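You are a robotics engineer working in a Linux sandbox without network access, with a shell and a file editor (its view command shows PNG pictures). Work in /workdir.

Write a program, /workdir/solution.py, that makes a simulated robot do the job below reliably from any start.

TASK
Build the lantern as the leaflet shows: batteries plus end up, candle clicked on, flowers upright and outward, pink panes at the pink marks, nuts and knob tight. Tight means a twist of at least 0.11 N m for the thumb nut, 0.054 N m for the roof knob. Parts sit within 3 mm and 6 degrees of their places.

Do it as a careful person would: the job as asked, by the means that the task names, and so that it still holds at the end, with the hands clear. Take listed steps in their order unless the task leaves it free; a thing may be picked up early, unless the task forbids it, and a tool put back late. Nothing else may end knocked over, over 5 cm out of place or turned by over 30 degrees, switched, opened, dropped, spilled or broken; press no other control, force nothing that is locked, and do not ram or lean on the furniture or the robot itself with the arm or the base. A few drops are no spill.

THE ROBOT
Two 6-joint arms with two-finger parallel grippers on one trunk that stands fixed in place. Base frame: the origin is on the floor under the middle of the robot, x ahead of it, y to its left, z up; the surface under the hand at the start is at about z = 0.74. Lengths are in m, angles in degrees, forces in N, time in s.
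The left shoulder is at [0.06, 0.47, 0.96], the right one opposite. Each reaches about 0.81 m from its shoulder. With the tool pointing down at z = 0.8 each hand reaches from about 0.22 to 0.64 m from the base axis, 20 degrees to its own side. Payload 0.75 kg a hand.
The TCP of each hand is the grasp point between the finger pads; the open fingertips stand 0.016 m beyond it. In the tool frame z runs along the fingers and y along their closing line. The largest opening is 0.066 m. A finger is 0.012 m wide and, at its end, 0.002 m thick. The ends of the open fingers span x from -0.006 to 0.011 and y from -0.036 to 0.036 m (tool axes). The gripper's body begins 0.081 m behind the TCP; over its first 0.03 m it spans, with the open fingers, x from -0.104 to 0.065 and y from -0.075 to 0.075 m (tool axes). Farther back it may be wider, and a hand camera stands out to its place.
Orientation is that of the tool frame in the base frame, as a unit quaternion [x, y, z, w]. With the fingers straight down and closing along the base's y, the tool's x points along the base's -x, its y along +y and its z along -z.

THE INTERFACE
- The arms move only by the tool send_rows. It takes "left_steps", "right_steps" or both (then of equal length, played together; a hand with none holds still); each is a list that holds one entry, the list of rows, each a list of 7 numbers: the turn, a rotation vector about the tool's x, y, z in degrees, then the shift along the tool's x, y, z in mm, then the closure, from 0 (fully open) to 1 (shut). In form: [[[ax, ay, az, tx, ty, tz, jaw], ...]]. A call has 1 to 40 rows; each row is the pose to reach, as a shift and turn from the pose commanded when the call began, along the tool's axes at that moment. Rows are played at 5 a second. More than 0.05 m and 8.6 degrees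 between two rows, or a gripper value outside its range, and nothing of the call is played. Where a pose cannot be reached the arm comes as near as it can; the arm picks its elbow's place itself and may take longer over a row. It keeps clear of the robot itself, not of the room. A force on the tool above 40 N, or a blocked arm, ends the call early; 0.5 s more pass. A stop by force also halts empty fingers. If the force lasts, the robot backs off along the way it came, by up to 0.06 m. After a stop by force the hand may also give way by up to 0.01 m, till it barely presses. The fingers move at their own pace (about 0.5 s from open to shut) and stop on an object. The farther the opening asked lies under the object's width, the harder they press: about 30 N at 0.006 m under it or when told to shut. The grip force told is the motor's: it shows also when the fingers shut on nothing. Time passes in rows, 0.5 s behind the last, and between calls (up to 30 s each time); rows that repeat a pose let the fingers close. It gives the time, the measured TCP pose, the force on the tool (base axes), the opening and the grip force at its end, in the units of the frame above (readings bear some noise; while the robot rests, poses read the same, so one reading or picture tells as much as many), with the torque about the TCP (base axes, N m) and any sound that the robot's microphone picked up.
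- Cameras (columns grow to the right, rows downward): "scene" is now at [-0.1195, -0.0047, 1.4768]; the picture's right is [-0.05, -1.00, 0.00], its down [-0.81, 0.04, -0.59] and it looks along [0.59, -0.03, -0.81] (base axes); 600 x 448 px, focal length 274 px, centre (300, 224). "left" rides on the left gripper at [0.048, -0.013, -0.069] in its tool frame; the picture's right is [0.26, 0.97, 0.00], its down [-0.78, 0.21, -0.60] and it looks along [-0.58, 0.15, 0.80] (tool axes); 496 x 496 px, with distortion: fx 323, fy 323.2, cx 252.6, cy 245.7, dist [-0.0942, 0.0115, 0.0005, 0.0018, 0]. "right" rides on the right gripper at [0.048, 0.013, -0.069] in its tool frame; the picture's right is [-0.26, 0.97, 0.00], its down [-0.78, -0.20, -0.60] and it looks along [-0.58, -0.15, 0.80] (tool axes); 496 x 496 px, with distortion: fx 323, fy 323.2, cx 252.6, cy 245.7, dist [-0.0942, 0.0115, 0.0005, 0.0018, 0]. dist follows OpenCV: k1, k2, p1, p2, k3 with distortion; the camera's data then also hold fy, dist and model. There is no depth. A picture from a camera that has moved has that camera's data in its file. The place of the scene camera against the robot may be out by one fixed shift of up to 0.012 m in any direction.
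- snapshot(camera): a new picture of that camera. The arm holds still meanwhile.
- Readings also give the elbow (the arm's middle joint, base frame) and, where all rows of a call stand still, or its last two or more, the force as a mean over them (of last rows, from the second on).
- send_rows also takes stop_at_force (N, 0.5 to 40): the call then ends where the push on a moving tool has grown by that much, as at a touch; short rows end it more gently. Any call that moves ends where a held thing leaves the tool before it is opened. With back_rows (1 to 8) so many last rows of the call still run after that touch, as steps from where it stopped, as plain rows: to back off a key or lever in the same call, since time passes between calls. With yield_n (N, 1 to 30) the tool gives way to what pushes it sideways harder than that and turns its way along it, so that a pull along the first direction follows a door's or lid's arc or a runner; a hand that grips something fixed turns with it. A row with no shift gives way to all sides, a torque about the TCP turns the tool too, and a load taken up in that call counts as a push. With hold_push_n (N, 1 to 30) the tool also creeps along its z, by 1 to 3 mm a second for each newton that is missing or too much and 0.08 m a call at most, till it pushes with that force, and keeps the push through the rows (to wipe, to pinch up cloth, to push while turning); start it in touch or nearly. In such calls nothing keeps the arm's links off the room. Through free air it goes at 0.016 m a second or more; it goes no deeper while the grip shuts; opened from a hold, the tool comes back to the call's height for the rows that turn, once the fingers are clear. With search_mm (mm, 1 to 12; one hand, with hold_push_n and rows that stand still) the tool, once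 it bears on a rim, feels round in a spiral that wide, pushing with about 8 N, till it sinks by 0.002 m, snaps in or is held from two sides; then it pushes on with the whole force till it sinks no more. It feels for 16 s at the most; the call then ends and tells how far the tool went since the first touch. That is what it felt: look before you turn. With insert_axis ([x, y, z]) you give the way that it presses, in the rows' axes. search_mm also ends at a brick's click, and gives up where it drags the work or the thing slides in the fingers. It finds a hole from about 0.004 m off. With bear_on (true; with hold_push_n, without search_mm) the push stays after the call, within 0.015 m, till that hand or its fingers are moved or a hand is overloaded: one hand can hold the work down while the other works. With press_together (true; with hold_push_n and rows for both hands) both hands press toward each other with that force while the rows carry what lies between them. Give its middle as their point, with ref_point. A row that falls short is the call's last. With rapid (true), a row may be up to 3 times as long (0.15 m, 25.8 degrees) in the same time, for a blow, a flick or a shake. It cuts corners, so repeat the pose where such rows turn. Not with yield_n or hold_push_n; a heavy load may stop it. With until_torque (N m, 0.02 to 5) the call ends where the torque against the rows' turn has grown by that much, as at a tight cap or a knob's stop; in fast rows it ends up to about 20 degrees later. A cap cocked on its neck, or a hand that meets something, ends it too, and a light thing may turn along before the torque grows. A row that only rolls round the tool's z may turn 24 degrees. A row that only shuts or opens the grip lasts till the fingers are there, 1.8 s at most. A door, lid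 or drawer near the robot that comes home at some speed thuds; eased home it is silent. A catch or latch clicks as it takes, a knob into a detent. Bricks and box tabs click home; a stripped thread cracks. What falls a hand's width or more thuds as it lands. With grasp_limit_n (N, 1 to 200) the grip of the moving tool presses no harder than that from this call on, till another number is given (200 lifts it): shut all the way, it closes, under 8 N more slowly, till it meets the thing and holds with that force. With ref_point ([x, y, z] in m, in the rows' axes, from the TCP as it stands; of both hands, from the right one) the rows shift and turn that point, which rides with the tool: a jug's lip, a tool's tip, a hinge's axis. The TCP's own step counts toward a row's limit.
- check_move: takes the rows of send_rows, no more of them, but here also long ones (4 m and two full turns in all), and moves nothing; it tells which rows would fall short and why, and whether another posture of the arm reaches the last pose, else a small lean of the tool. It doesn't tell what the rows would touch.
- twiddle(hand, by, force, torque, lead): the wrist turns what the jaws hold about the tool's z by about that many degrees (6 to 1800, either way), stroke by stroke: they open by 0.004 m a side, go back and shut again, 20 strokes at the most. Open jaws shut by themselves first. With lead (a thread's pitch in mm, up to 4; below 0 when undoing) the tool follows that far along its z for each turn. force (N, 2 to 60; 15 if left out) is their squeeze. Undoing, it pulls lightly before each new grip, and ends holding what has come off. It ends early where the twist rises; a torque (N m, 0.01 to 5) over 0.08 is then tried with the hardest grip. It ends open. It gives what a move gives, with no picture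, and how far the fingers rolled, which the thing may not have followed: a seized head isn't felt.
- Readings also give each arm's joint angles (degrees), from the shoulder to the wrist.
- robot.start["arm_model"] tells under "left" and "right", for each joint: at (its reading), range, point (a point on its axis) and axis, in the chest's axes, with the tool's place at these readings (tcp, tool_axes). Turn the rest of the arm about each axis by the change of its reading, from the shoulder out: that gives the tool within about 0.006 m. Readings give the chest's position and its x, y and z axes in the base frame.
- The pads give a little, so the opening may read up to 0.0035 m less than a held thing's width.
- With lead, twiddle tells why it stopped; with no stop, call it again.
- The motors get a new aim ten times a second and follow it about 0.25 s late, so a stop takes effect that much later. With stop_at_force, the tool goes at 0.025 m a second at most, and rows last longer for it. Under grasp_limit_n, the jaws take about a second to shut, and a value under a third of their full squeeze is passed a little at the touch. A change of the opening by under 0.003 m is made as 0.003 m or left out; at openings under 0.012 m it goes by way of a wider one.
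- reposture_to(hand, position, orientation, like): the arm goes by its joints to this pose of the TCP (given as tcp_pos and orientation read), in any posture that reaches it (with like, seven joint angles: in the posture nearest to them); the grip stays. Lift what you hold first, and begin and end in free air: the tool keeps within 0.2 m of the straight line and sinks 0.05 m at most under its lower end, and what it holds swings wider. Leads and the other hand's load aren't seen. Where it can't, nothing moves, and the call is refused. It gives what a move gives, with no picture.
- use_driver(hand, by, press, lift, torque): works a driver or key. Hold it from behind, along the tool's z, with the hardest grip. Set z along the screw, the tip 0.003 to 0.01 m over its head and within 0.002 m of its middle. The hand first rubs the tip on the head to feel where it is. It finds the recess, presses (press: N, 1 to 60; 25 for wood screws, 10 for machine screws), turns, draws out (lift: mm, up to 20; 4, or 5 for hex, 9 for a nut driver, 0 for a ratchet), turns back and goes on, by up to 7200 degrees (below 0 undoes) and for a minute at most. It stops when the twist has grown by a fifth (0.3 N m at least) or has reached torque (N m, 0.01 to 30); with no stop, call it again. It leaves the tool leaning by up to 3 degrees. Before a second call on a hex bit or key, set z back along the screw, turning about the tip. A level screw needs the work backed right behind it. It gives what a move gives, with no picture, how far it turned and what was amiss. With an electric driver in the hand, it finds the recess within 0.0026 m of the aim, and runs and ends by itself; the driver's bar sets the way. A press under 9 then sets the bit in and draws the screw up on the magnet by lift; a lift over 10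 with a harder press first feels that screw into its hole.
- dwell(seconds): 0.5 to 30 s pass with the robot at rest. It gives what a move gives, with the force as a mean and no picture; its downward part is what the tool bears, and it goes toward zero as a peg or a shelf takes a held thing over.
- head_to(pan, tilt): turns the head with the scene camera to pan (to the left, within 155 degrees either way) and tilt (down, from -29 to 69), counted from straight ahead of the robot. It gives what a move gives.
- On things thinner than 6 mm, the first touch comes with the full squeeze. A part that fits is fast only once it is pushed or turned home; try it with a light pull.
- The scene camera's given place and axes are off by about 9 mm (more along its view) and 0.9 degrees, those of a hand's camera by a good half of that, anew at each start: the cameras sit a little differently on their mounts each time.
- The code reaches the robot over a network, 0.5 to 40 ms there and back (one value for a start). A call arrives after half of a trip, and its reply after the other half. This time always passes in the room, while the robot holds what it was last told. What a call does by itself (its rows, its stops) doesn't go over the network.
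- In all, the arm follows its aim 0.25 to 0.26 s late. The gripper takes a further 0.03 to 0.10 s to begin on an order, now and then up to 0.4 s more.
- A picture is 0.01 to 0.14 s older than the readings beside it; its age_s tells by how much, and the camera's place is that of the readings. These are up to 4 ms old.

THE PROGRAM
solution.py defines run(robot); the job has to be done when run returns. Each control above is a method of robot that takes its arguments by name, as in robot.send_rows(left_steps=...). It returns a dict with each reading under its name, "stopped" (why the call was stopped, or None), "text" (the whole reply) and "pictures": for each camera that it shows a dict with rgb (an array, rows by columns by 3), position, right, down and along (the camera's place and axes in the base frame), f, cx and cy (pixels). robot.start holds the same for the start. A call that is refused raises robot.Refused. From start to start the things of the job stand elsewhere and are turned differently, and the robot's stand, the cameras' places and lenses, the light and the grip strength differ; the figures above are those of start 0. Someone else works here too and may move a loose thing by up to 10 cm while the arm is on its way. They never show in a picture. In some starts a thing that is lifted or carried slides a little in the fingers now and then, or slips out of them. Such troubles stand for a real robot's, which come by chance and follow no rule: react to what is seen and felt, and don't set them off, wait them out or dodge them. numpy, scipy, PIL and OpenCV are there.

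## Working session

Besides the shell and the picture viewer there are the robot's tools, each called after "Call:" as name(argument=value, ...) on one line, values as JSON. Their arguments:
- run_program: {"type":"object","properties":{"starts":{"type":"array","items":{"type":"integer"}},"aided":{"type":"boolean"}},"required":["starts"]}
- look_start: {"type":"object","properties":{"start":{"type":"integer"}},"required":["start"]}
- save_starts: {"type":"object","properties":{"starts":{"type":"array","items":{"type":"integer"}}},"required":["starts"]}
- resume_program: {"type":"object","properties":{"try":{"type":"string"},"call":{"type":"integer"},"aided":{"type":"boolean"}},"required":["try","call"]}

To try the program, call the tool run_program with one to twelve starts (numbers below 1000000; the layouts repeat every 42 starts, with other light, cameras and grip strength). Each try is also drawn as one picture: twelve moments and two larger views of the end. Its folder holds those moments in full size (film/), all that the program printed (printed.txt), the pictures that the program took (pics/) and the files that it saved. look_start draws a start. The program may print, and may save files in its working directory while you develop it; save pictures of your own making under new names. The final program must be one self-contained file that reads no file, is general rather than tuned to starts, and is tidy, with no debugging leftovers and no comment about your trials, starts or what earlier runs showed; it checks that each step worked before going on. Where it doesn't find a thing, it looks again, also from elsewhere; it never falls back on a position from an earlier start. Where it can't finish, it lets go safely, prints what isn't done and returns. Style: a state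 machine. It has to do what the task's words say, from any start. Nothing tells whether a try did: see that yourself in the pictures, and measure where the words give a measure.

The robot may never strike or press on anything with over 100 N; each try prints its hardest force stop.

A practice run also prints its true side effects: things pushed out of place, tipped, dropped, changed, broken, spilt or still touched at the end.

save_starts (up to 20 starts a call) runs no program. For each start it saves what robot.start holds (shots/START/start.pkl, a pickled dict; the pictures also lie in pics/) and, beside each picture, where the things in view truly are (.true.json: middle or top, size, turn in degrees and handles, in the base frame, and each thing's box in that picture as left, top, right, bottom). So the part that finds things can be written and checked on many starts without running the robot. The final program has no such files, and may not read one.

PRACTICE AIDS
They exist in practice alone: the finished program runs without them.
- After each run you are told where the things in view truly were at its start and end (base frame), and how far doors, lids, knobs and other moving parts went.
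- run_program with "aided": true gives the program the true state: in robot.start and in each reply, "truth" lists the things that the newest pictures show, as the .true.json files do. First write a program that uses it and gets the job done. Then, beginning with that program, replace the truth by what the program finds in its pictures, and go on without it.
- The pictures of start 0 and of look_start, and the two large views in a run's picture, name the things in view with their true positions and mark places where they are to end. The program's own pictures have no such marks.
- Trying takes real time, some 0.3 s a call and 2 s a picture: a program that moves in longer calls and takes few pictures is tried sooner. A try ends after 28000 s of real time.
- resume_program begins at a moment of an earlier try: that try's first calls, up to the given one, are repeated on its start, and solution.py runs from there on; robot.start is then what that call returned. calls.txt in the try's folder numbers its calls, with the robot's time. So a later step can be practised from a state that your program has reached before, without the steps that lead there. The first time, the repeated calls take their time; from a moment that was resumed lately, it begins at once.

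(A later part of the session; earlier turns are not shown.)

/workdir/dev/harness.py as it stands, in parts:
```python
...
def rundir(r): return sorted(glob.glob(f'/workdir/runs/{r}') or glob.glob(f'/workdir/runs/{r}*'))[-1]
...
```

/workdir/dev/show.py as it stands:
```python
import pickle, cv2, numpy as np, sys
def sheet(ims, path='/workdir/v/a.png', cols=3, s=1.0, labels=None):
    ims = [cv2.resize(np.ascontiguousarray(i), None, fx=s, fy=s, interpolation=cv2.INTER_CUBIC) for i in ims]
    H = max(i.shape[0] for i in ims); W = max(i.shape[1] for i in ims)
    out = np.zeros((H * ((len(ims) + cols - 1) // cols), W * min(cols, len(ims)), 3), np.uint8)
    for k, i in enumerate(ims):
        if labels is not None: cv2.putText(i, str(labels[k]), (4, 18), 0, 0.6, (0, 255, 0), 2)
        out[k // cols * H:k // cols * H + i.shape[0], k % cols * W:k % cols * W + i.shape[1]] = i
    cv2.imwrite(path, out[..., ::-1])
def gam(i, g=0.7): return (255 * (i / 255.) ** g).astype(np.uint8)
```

```bash
cd /workdir/dev; cat harness.py; cat lg.py; sed -n 855,864p ../runs/044_start101/calls.txt | cut -c1-400
```

```text
import sys; sys.path.insert(0,'/workdir/src')
from s80_job import *
import pickle,time
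np.set_printoptions(precision=2,suppress=True,linewidth=200)
KINDS={'battery holder':HOLDER,'battery':BATTERY,'corner post':POST,'pink flower pane':PANES[0],'blue flower pane':PANES[1],'top frame':FRAME,'lantern roof':ROOF,'candle':CANDLE,'thumb nut':NUT,'roof knob':KNOB}
def kit_of(truth):
    fr=[t for t in truth if t['name']=='top frame'][0]['centre']; return np.array([fr[0]*1e3+90,fr[1]*1e3-300,751.])
def true_pose(t,kit):
    R=rot_z(t['yaw']*DEG+np.pi/2)
    if t['tilt']>60: R=R@rot_y(np.pi/2)
    return pose(np.array(t['centre'])*1e3-kit-R[:,2]*t['size'][2]*500,R)
def P(t,kit): return Part(KINDS[t['name']],true_pose(t,kit))
from show import sheet,gam
def overlay(p,C,group,hide=(),s=2,col=(255,0,0),im=None,g=0.65,rad=12):
    if im is None: im=cv2.resize(gam(p.rgb,g),None,fx=s,fy=s,interpolation=cv2.INTER_CUBIC)
    for shape,T in group:
        Pts,D=Fit([(p,C,list(hide))],[(shape,np.eye(4))]).visible(T,3000)[0]
        for u in p.project(apply(inverse(C)@T,Pts)): cv2.circle(im,tuple(np.int32((u*s+(s-1)/2)*16)),rad,col,-1,16,4)
    return im
import json
def shot(n):
    st=pickle.load(open(f'/workdir/shots/{n}/start.pkl','rb')); T={}
    for c in('scene','left','right'):
        for t in json.load(open(f'/workdir/shots/{n}/pics/000_{c}.true.json'))['things']: T[t['name'],tuple(t['centre'])]=t
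    return st,list(T.values())
class Rb: pass
class Proxy:
    """Counts and logs the calls."""
    def __init__(s,robot,n=0): s.r,s.n,s.start,s.Refused,s.truth,s.log=robot,n,robot.start,robot.Refused,{},[]
    def __getattr__(s,name):
        f=getattr(s.r,name)
        def g(**k):
            r=f(**k); s.n+=1
            if r.get('truth'): s.truth=r['truth']
            if name=='check_move':
                if 'short' in r['text']: print('   ?? call',s.n,r['text'][:10],r['text'][r['text'].find('(row'):][:90])
            elif name!='snapshot':
                s.log.append((s.n,name,{a:b for a,b in r.items() if a not in('pictures','truth')},k))
                if r.get('stopped'): print('   !! call',s.n,'stopped:',r['stopped'])
                for l in r['text'].split('\n'):
                    if 'out of reach' in l or 'sound' in l.lower() or 'heard' in l.lower(): print('   !! call',s.n,l)
            return r
        return g
class Keep(pickle.Pickler):
    def persistent_id(s,o):
        if isinstance(o,Proxy): return 'robot'
        for n,k in KINDS.items():
            if o is k: return 'k'+n
            if o is k.shape: return 's'+n
        if o is BASE: return 'B'
        if o is STAND: return 'T'
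        if o is STAND.shape: return 't'
        if o is BASE.shape: return 'b'
        if isinstance(o,dict) and 'pictures' in o and 'text' in o: return 'reply'
def save_state(name,obj):
    with open(name,'wb') as f: Keep(f).dump(obj)
def load_state(name,robot):
    class U(pickle.Unpickler):
        def persistent_load(s,i): return robot if i=='robot' else STAND if i=='T' else STAND.shape if i=='t' else BASE if i=='B' else BASE.shape if i=='b' else {} if i=='reply' else KINDS[i[1:]] if i[0]=='k' else KINDS[i[1:]].shape
    o=U(open(name,'rb')).load()
    e=o.eyes if isinstance(o,Builder) else o[0] if isinstance(o,tuple) and isinstance(o[0],Eyes) else None
    if e and not hasattr(e,'misses'):
        e.misses=0; e.cell.home=np.zeros(3); e.cell.leaflet=e.cell.fixed[3:]
        if isinstance(o,Builder):
            o.planner.failed=[]
            for g in o.goals: g.tried=False
    return o
COUNT=[0]
def dump_fit(pictures,T,part,tag,n):
    """Saves crops of the pictures with the fitted outline."""
    ims=[]
    for p in pictures:
        Q=apply(inverse(p.camera),apply(T,part.kind.middle)); uv=p.project(Q); r=min(260,max(35,length(part.shape.skin-part.kind.middle).max()*1.3)*p.focal[0]/max(Q[2],20)); px=400; s=px/(2*r)
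        uv=np.clip(uv,min(r,248),max(496-r,248)) if p.size[0]>400 else uv
        M=np.array([[s,0,px/2-s*uv[0]],[0,s,px/2-s*uv[1]]]); im=cv2.warpAffine(gam(p.rgb,.6),M,(px,px),flags=cv2.INTER_CUBIC)
        Pts,D=Fit([(p,p.camera,p.hands)],[(part.shape,np.eye(4))]).visible(T,500)[0]
        for u in p.project(apply(inverse(p.camera)@T,Pts)): cv2.circle(im,tuple(np.int32((M@[*u,1])*16)),12,(255,0,0),-1,16,4)
        cv2.putText(im,f'c{n} {tag}',(4,16),0,.5,(0,255,0),1); ims.append(im)
    if ims: cv2.imwrite(f'fit{n:04d}_{COUNT[0]:03d}.jpg',np.hstack(ims)[...,::-1]); COUNT[0]+=1
def instrument():
    """Saves the state before every look, and an overlay of every fit."""
    look,measure=Eyes.look,Eyes.measure
    def look2(self,arm,picture=None):
        picture=picture or self.cell.snapshot(arm.hand)
        d=dict(rgb=cv2.imencode('.png',picture.rgb)[1],f=picture.focal[0],fy=picture.focal[1],cx=picture.centre[0],cy=picture.centre[1],dist=picture.dist,position=picture.told[:3,3]/1000,right=picture.told[:3,0],down=picture.told[:3,1],along=picture.told[:3,2])
        save_state(f'look{self.cell.robot.n:04d}{arm.hand[0]}.pkl',(self,arm,d))
        return look(self,arm,picture)
    def measure2(self,part,pictures,*a,**k):
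        m=measure(self,part,pictures,*a,**k); dump_fit(pictures,m.pose,part,f'{m.share:.2f}',self.cell.robot.n); return m
    Eyes.look,Eyes.measure=look2,measure2
    identify=Finder.identify
    def identify2(self,kinds,point,pictures,without=(),hints=()):
        s=identify(self,kinds,point,pictures,without,hints)
        if s: dump_fit([v[0] for v in self.views(point,s.kind.radius,pictures,without)],s.pose,Part(s.kind,s.pose),f'id {s.edges:.2f} {s.colour:.2f}',self.cell.robot.n)
        return s
    Finder.identify=identify2
import glob
def rundir(r): return sorted(glob.glob(f'/workdir/runs/{r}') or glob.glob(f'/workdir/runs/{r}*'))[-1]
def load_look(run,n):
    eyes,arm,d=load_state(glob.glob(f'{rundir(run)}/look{n:04d}?.pkl')[0],None); d['rgb']=cv2.imdecode(d['rgb'],1); return eyes,arm,Picture(d)
def fitdims(make,x,views,T,cov,steps=(.7,.3,.15),slack=(0.3,0)):
    x=np.array(x,float); vs=[(p,p.camera,getattr(p,'hide',[])) for p in views]; T0=T
    def score(x,T):
        m=Fit(vs,[(make(*x),np.eye(4))],slack).refine(T,T0,cov,(2,1.6,1.6)); return m.share,m.pose,m.shares
    T=Fit(vs,[(make(*x),np.eye(4))],slack).solve(T,cov,8).pose
    best,T,sh=score(x,T)
    for st in steps:
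        for rep in range(3):
            better=False
            for i in range(len(x)):
                for d in(st,-st,2*st,-2*st):
                    y=x.copy(); y[i]+=d; s,T2,s2=score(y,T)
                    if s>best+1e-4: best,x,T,sh=s,y,T2,s2; better=True; break
            if not better: break
    print('dims',x.round(2),'share',sh,'pose',T[:3,3],T[:3,2]); return x,T
def crops(views,shape,T,half,px=500,g=.7,mid=(0,0,8),dots=True):
    ims=[]
    for p in views:
        Q=apply(inverse(p.camera),apply(T,mid)); uv=p.project(Q); r=half*p.focal[0]/Q[2]; s=px/2/r
        M=np.array([[s,0,px/2-s*uv[0]],[0,s,px/2-s*uv[1]]]); im=cv2.warpAffine(gam(p.rgb,g),M,(px,px),flags=cv2.INTER_CUBIC)
        Pts,D=Fit([(p,p.camera,getattr(p,'hide',[]))],[(shape,np.eye(4))]).visible(T,3000)[0]
        for u in p.project(apply(inverse(p.camera)@T,Pts)) if dots else (): cv2.circle(im,tuple(np.int32((M@[*u,1])*16)),14,(255,0,0),-1,16,4)
        ims.append(im)
    return ims
SURV=[0,1,2,3,7,11,16,22,27,33,38,41]
def survey(n,run='036'):
    d=pickle.load(open(f'/workdir/runs/{run}_start{n}/survey.pkl','rb')); rb=Rb(); rb.start=d['start']
    cell=Cell(rb); sc=Picture(d['scene']); find_kit(sc); cell.lay_out(d['kit'],find_leaflet(sc)); return d,cell,Eyes(cell)
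def set_view(cell,o):
    for a,q,g in zip(cell.arms,o['q'],o['gap']): a.q,a.aim,a.gap=q,q,g
    data=dict(o['data']); data['rgb']=cv2.imdecode(data['rgb'],1)
    return cell.arms[HANDS.index(o['hand'])],Picture(data)
def surv(n):
    d,cell,eyes,pics=load_state(f'/workdir/v/surv{n}.pkl',None); out=[]
    for o,C,hands,shares,mat in pics:
        arm,p=set_view(cell,o); p.camera,p.hands,p.shares,p.mat=C,hands,shares,mat; out.append(p.cut())
    for a in cell.arms: a.q=a.aim=cell.rest_posture(a)
    kit=kit_of(d['truth']); return d,cell,eyes,out,[P(t,kit) for t in d['truth'] if t['name'] in KINDS]

def dev_run(robot,resume=None,until=None):
    """Runs the builder with logging and a checkpoint at each choose."""
    robot=Proxy(robot,resume[1] if resume else 0); instrument(); t0=time.time()
    b=load_state(f'{rundir(resume[0])}/ck{resume[1]}.pkl',robot) if resume else Builder(robot)
    for name in ('choose','plan','screw','verify','search'):
        def wrapped(self,f=getattr(Builder,name),name=name):
            self.resume_at=name; save_state(f'ck{robot.n}.pkl',self)
            if name=='choose':
                note('  time',int(time.time()-t0),'cpu',int(time.process_time()))
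                if until is not None and 19-len(self.goals)>=until: return self.finish
            return f(self)
        wrapped.__name__=name; setattr(Builder,name,wrapped)
    try: b.run(getattr(b,b.resume_at) if resume else b.locate_kit)
    finally: pickle.dump(robot.log,open('log.pkl','wb'))
    import resource; print('calls',robot.n,'time',int(time.time()-t0),'cpu',int(time.process_time()),'MB',resource.getrusage(0).ru_maxrss//1024,'goals left',len(b.goals))

def solids_overlay(p,C,things,s=2,g=.6,col=(255,0,0)):
    im=cv2.resize(gam(p.rgb,g),None,fx=s,fy=s,interpolation=cv2.INTER_CUBIC)
    for shape,T in things:
        Q=apply(inverse(C)@T,shape.skin); Q=Q[p.inside(Q)]
        for u in p.project(Q): cv2.circle(im,tuple(np.int32((u*s+(s-1)/2)*16)),14,col,-1,16,4)
    return im
def view(run,n,s=1.6):
    eyes,arm,p=load_look(run,n); cell=eyes.cell; p=eyes.look(arm,p)
    return solids_overlay(p,p.camera,[t for a in cell.arms for t in cell.burden(a)[1:]]+[(cell.base.shape,cell.base.pose)],s)
from harness import *
run,hand,a,z=sys.argv[1],sys.argv[2],int(sys.argv[3]),int(sys.argv[4])
log=pickle.load(open(f'{rundir(run)}/log.pkl','rb'))
for n,name,r,k in log:
    if a<=n<=z:
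        st=k.get(hand+'_steps')
        print(n,name[:6],r['t'],np.delete(r[hand+'_joint angles'],2),(1e3*np.array(r[hand+'_tcp_pos'])).round(1),r[hand+'_ft_force'],round(1e3*r[hand+'_finger_gap'],1),(len(st[0]),np.round(st[0][-1],1)) if st else '',r['stopped'] or '')
855 1335.1 s send_rows
856 1336.5 s send_rows
857 1338.4 s send_rows
858 1338.4 s snapshot
859 1339.1 s check_move
860 1340.3 s send_rows
861 1340.3 s snapshot
862 1341.0 s check_move
863 1349.5 s send_rows
864 1353.2 s send_rows
```

```bash
cd /workdir/dev; python lg.py 044_start101 right 850 864; echo; python lg.py 044_start119 right 503 516; echo; python lg.py 044_start98 right 748 761; sed -n 312,330p ../runs/044_start119/printed.txt | cut -c1-200; sed -n 420,440p ../runs/044_start98/printed.txt | cut -c1-200; python - <<'E'
from harness import *
for run,n in (('044_start101',860),('044_start119',512),('044_start98',757)):
    log=pickle.load(open(f'{rundir(run)}/log.pkl','rb'))
    for m,name,r,k in log:
        if m==n:
            print(np.round(k['right_steps'][0][:8],1)); print(r['text'][:900])
E
```

```text
851 send_r 1329.8 [ -10.5   56.6   61.6   68.7   88.5 -121.4] [ 602.9 -381.7  867.6] [11.2, -1.6, -4.3] 16.8 (9, array([  0.8,   0.7,  -1.6, -15.5,  -3.7,  26.2,   0.7])) 
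852 send_r 1331.5 [  -9.3   56.5   61.9   69.5   87.6 -121.8] [ 604.4 -369.4  868.1] [8.9, -2.7, -1.9] 16.8 (6, array([ 0. , -0.2,  0.1, -0.9, -0.3, 13.4,  0.7])) 
853 send_r 1332.9 [  -9.3   57.1   62.5   69.7   87.3 -121.9] [ 602.8 -369.   860.5] [-3.4, 0.0, 1.6] 16.8 (4, array([-0.6, -0.3,  1.8, 17.4,  4.3,  6.5,  0.7])) 
854 send_r 1334.2 [  -9.3   56.8   61.6   69.7   87.6 -120.9] [ 605.4 -369.1  867.4] [0.0, 0.4, -3.5] 16.8 (4, array([  0.7,   0.3,  -2.5, -24.1,  -7.5,  -9.1,   0.7])) 
855 send_r 1335.1 [  -9.3   56.7   62.3   69.7   87.5 -121.7] [ 603.3 -369.1  865.3] [11.5, -2.1, -4.4] 16.8 (2, array([-0.1,  0. ,  0.7,  6.4,  4.7,  2.5,  0.7])) 
856 send_r 1336.5 [  -9.3   56.6   62.3   69.7   87.5 -121.7] [ 603.3 -369.   865.4] [5.4, -0.1, 0.4] 1.9 (3, array([-0., -0.,  0.,  0.,  0.,  0.,  1.])) 
857 send_r 1338.4 [  -9.3   56.1   63.    69.1   87.6 -120.3] [ 600.3 -369.6  865.7] [30.0, -3.3, -16.2] 1.9 (7, array([ -0.4,  -0.2,   0.5, -30.8,   0.4, -10.3,   1. ])) 
860 send_r 1340.3 [  -9.4   55.9   61.7   69.5   89.4 -118.6] [ 600.5 -370.   876.4] [0.5, 0.3, -0.3] 2.0 (40, array([  82.9,   -6.8,   39.7, -368.4,   68.4,  195.2,    1. ])) stopped in row 4 (right hand): the force on the tool passed its limit at 40 N (the readings are from after the stop); the commanded pose is now the measured one
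863 send_r 1349.5 [ 43.9  32.8  51.5 -37.2  66.7  43.2] [ 572.7 -131.3 1072.8] [2.6, 2.1, -1.4] 1.9 (40, array([  79.2,   24.2,   38.4, -280.5,   34.5,  155.6,    1. ])) 
864 send_r 1353.2 [ 57.5  43.4  55.8 -68.   57.3  89.9] [ 536.3  -12.3 1010.6] [0.7, 1.9, 1.9] 1.9 (16, array([ -2.5, -18.4,  11.9,  73.8, 135.6,  25.3,   1. ])) 

504 send_r 823.1 [-10.5  55.8  62.   64.7  89.2  54.4] [ 594.5 -385.7  862.6] [-9.5, 2.0, 2.5] 17.3 (18, array([ 28.2,   9.4, -99.1, -16.3,  -7.4,  26.8,   0.7])) 
506 send_r 825.3 [-7.5 56.4 63.5 66.3 86.1 53.7] [ 594.2 -356.   850.1] [1.8, -1.8, 1.4] 17.3 (7, array([ 0.4,  0.1,  0.7, -1.7, -2.9, 35. ,  0.7])) 
507 send_r 827.0 [-6.1 56.5 64.5 67.  84.6 53.1] [ 592.9 -343.1  845. ] [2.5, -0.2, 1.1] 17.3 (6, array([-0. ,  0.1,  0.2, -0.4, -0.5, 14.3,  0.7])) 
508 send_r 828.1 [-6.2 56.6 64.5 67.1 84.6 53.2] [ 593.1 -343.2  844.9] [-4.9, 0.7, 2.7] 1.8 (3, array([-0., -0.,  0.,  0., -0.,  0.,  1.])) 
509 send_r 830.4 [-6.  55.9 65.  66.3 84.7 54.9] [ 589.9 -342.9  846.4] [26.0, -1.0, -19.3] 2.0 (9, array([ -0.2,  -0.4,  -0.9,  42.4,   5.1, -17.9,   1. ])) 
512 send_r 832.2 [-6.4 55.7 64.6 66.4 85.5 55.3] [ 591.  -345.6  851.9] [4.0, -0.5, 0.1] 1.9 (40, array([  81.1,  -40.6, -136.9,  195.5,  -16.9,  119.1,    1. ])) stopped in row 3 (right hand): the force on the tool passed its limit at 40 N (the readings are from after the stop); the commanded pose is now the measured one
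515 send_r 841.5 [ 25.8  37.4  49.3   7.4  80.3 -11.7] [ 565.7 -197.1  986.3] [-9.5, -4.4, -2.4] 1.8 (40, array([  55.9,  -38.2, -116. ,  185.8,   -3.7,   84.3,    1. ])) 
516 send_r 849.8 [  65.8   53.2   38.6  -68.2   65.8 -100. ] [ 482.8   58.7 1012.5] [-0.3, 2.1, 1.5] 1.8 (39, array([  70.4,   39.6, -135.8,  -85.9,  253.6,   18.8,    1. ])) 

748 send_r 1254.8 [ -10.4   58.2   58.8   68.6   92.1 -123.5] [ 599.3 -380.5  870.3] [3.5, -0.4, -4.1] 16.7 (4, array([ -0.1,  -0.1,  -1.2, -20. ,  -2.3,  -6.6,   0.7])) 
749 send_r 1256.1 [ -10.4   58.4   57.    68.6   92.2 -123.1] [ 604.6 -381.6  875.3] [-10.4, 2.4, 2.7] 16.7 (4, array([-0.2, -0.2,  0.7, 12.1, -1.1,  3.1,  0.7])) 
750 send_r 1257.8 [  -9.2   58.6   58.7   68.9   90.2 -123.8] [ 603.3 -369.2  865. ] [2.7, -1.7, 1.1] 16.7 (6, array([ 0.3,  0.1,  0.5,  6.3,  2.1, 16.6,  0.7])) 
751 send_r 1259.2 [  -9.    58.2   58.8   69.1   90.2 -123.9] [ 603.2 -366.7  867.7] [12.1, -2.3, -4.5] 16.7 (4, array([  0.5,   0.4,  -1.7, -16.7,  -3.1,  -4.9,   0.7])) 
752 send_r 1260.1 [  -9.1   58.1   59.3   69.1   90.1 -124.3] [ 602.3 -368.2  866.7] [12.8, -2.0, -4.5] 16.7 (2, array([ 0.3,  0. ,  0.1,  2. ,  0.8, -3.1,  0.7])) 
753 send_r 1261.4 [  -9.2   57.8   59.9   69.2   89.8 -124.4] [ 602.  -368.1  866.7] [12.3, -1.8, 0.2] 1.9 (3, array([-0., -0.,  0.,  0.,  0., -0.,  1.])) 
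754 send_r 1263.3 [  -9.4   57.7   60.2   68.9   90.7 -123.1] [ 598.2 -370.7  867.5] [31.6, -3.8, -17.2] 1.9 (7, array([ -0.7,  -0.3,   0.5, -31.3,  -0.5,  -9.9,   1. ])) 
757 send_r 1265.1 [  -9.6   57.5   58.7   69.2   92.5 -120.9] [ 598.9 -372.1  878.7] [0.8, -0.4, -0.3] 2.0 (40, array([  86.7,    2.6,   41.2, -358.4,   26.4,  203.4,    1. ])) stopped in row 4 (right hand): the force on the tool passed its limit at 40 N (the readings are from after the stop); the commanded pose is now the measured one
760 send_r 1274.2 [ 44.3  34.2  47.4 -36.3  69.3  38.6] [ 571.4 -125.1 1080. ] [0.4, 0.6, -3.1] 1.9 (40, array([  79.9,   29.1,   39.4, -285. ,    8.5,  169.3,    1. ])) 
761 send_r 1278.0 [ 58.1  45.5  50.9 -66.3  60.   84.3] [ 535.4   -5.8 1014. ] [1.4, 1.9, 2.1] 1.9 (16, array([ -0.5, -18.5,  12.1,  66.8, 135.9,  26.5,   1. ])) 
  chain 4.17 place right 24
[501] pick blue pane
  before grasp 0.75 179 [-0.01  0.01  0.04  0.01  0.01  0.04]
  approach miss [-0.13  0.23 -1.68]
  gap 1.8 of 3.0
  in hand [0.85] [-0.64 -0.13  2.63 -1.49  1.42 -1.18] wide [{'r': 70, 'b': 55}] [ 0.79  0.08 -0.12]
[510] plan blue pane
  chain 2.74 place right 24
[510] place blue pane
   !! call 512 stopped: stopped in row 3 (right hand): the force on the tool passed its limit at 40 N (the readings are from after the stop); the commanded pose is now the measured one
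Trouble: the right arm was stopped: stopped in row 3 (right hand): the force on the tool passed its limit at 40 N (the readings are from after the stop); the commanded pose is now the measured one
[512] recover blue pane
  in hand [0.88] [-0.35 -0.24  0.82  0.52 -0.08  1.09] wide [{'r': 69, 'b': 66}] [ 0.78 -0.08 -0.1 ]
[513] plan blue pane
  chain 6.95 place right 24
[513] place blue pane
  in hand [0.72 0.82] [ 1.65  0.14 -2.2   0.8  -1.56 -0.28] wide [{'r': None, 'b': None}, {'r': 82, 'b': 60}] [ 0.57 -0.02 -0.11]
  hover miss [ 0.68 -0.77 -1.17] [ 3.43 -2.81  0.  ]
  hover miss [-0.69  1.08 -0.36] [ 3.11 -1.24  0.  ]
  seen [  73. -310.   56.] [('pane', 80, 93, 2, 3), ('pane', 80, 99, 2, 3)]
[741] plan blue pane
  chain 2.04 place right 24
[741] pick blue pane
  before grasp 0.87 62 [ 0.    0.06  0.03  0.07 -0.12  0.64]
  approach miss [ 0.62 -0.33  0.35]
  gap 1.9 of 3.0
  in hand [0.71] [ 0.24  0.11 -0.36  0.44 -0.38 -1.44] wide [{'r': 62, 'b': 56}] [ 2.01  2.32 -0.4 ]
[755] plan blue pane
  chain 1.08 place right 24
[755] place blue pane
   !! call 757 stopped: stopped in row 4 (right hand): the force on the tool passed its limit at 40 N (the readings are from after the stop); the commanded pose is now the measured one
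Trouble: the right arm was stopped: stopped in row 4 (right hand): the force on the tool passed its limit at 40 N (the readings are from after the stop); the commanded pose is now the measured one
[757] recover blue pane
  in hand [0.77] [ 0.02 -0.47  0.12  1.03 -0.33  0.25] wide [{'r': 63, 'b': 57}] [ 1.84  2.26 -0.43]
[758] plan blue pane
  chain 5.03 place right 24
[758] place blue pane
  in hand [0.72 0.8 ] [-0.   -0.06  1.91 -1.62  0.3   1.19] wide [{'r': None, 'b': None}, {'r': 79, 'b': 65}] [ 1.69  2.08 -0.44]
  hover miss [ 0.32  0.07 -2.53] [ 0.14 -1.09  0.  ]
  hover miss [-0.72 -0.04 -1.15] [-0.22 -1.83  0.  ]
[[   0.2    0.1   -1.2  -17.1   -3.5   -6.3    1. ]
 [  -0.     0.4   -1.2  -33.5   -3.1  -12.1    1. ]
 [   0.4    0.7   -2.8  -59.5   -3.3  -20.9    1. ]
 [   1.4    1.2   -5.6  -85.6   -3.1  -29.5    1. ]
 [   2.3    1.6   -8.4 -111.7   -1.5  -37.8    1. ]
 [   3.3    2.1  -11.3 -137.7    1.6  -45.9    1. ]
 [   3.5    4.2  -10.2 -145.7    2.5  -42.1    1. ]
 [   2.3    7.2   -6.5 -141.9    5.1  -30.4    1. ]]
t: 1340.3
left_tcp_pos: [0.3509, 0.4291, 1.1478]
left_orientation: [0.068, 0.967, -0.017, 0.245]
left_ft_force: [1.7, 0.7, 1.0]
left_wrist_torque: [-0.02, 0.12, -0.03]
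left_finger_gap: 0.0656
left_grasp_force: 0.1
left_joint angles: [8.0, -28.8, 0.0, 104.9, 0.0, 75.6, -0.1]
left_elbow: [-0.0311, 0.483, 1.2521]
right_tcp_pos: [0.6005, -0.37, 0.8764]
right_orientation: [-0.57, 0.576, 0.416, 0.413]
right_ft_force: [0.5, 0.3, -0.3]
right_wrist_torque: [0.06, -0.12, 0.11]
right_finger_gap: 0.002
right_grasp_force: 32.9
right_joint angles: [-9.4, 55.9, 0.0, 61.7, 69.5, 89.4, -118.6]
right_elbow: [0.3381, -0.516, 1.0788]
right joints allow a turn about the tool's z of: [290.0, -50.0]
chest position: [0.0, -0.0001, 0.9602]
chest axes: [[1.0, 0.0, 0.0], [0.0, 1.0, 0.0], [0.0, 0.0, 1.0]]
head pan, tilt: [-0.1, 47.9]
stops so far: 1, the hardest at 40 N
stopped in row 4 (right hand): the force on t
[[  0.1   0.1   0.1  11.6   0.3  -4.6   1. ]
 [ -0.4  -0.2  -1.1  33.3   7.1 -14.5   1. ]
 [ -0.5  -0.3  -1.   58.9   9.2 -25.1   1. ]
 [ -0.7  -0.4  -0.9  84.5  11.4 -35.7   1. ]
 [ -1.2  -0.7  -2.1 110.1  12.6 -46.1   1. ]
 [ -2.3  -1.1  -4.9 135.9  12.  -56.3   1. ]
 [ -3.5  -1.6  -7.7 161.6  10.  -66.2   1. ]
 [ -4.6  -2.1 -10.5 187.3   6.5 -75.8   1. ]]
t: 832.2
left_tcp_pos: [0.3517, 0.4282, 1.1464]
left_orientation: [0.069, 0.966, -0.017, 0.25]
left_ft_force: [0.7, -0.4, 1.5]
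left_wrist_torque: [0.01, 0.06, 0.0]
left_finger_gap: 0.0659
left_grasp_force: 0.1
left_joint angles: [8.3, -29.1, 0.0, 105.6, -0.2, 74.6, 0.1]
left_elbow: [-0.0331, 0.4842, 1.2512]
right_tcp_pos: [0.591, -0.3456, 0.8519]
right_orientation: [0.559, 0.616, 0.398, -0.386]
right_ft_force: [4.0, -0.5, 0.1]
right_wrist_torque: [0.16, -0.03, 0.05]
right_finger_gap: 0.0019
right_grasp_force: 32.7
right_joint angles: [-6.4, 55.7, 0.0, 64.6, 66.4, 85.5, 55.3]
right_elbow: [0.3402, -0.5012, 1.08]
right joints allow a turn about the tool's z of: [120.0, -230.0]
chest position: [-0.0001, -0.0002, 0.96]
chest axes: [[1.0, 0.0, 0.0], [0.0, 1.0, 0.0], [0.0, 0.0, 1.0]]
head pan, tilt: [0.1, 47.9]
stops so far: 1, the hardest at 40 N
stopped in row 3 (right hand): the force on th
[[   0.1    0.2   -1.   -15.9   -3.7   -5.7    1. ]
 [   0.     0.3   -1.   -33.3   -4.8  -11.4    1. ]
 [   0.4    0.7   -2.6  -59.4   -6.4  -19.7    1. ]
 [   1.3    1.3   -5.4  -85.6   -7.7  -27.9    1. ]
 [   2.2    2.    -8.2 -111.9   -7.5  -35.8    1. ]
 [   3.     2.6  -11.1 -138.1   -5.9  -43.4    1. ]
 [   2.9    5.1   -9.9 -145.    -6.   -36.5    1. ]
 [   1.6    8.    -6.1 -141.4   -4.   -24.8    1. ]]
t: 1265.1
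left_tcp_pos: [0.3513, 0.4272, 1.1475]
left_orientation: [0.068, 0.967, -0.018, 0.244]
left_ft_force: [1.6, -0.4, 1.7]
left_wrist_torque: [-0.06, 0.07, -0.02]
left_finger_gap: 0.0658
left_grasp_force: 0.1
left_joint angles: [8.5, -28.6, 0.0, 104.9, -0.2, 75.5, 0.5]
left_elbow: [-0.0311, 0.4841, 1.252]
right_tcp_pos: [0.5989, -0.3721, 0.8787]
right_orientation: [0.592, -0.546, -0.418, -0.42]
right_ft_force: [0.8, -0.4, -0.3]
right_wrist_torque: [0.07, -0.1, 0.11]
right_finger_gap: 0.002
right_grasp_force: 32.1
right_joint angles: [-9.6, 57.5, 0.0, 58.7, 69.2, 92.5, -120.9]
right_elbow: [0.3408, -0.5181, 1.0712]
right joints allow a turn about the tool's z of: [290.0, -50.0]
chest position: [-0.0, -0.0002, 0.9601]
chest axes: [[1.0, 0.0, 0.0], [0.0, 1.0, 0.0], [0.0, 0.0, 1.0]]
head pan, tilt: [-0.1, 47.9]
stops so far: 1, the hardest at 40 N
stopped in row 4 (right hand): the for
```

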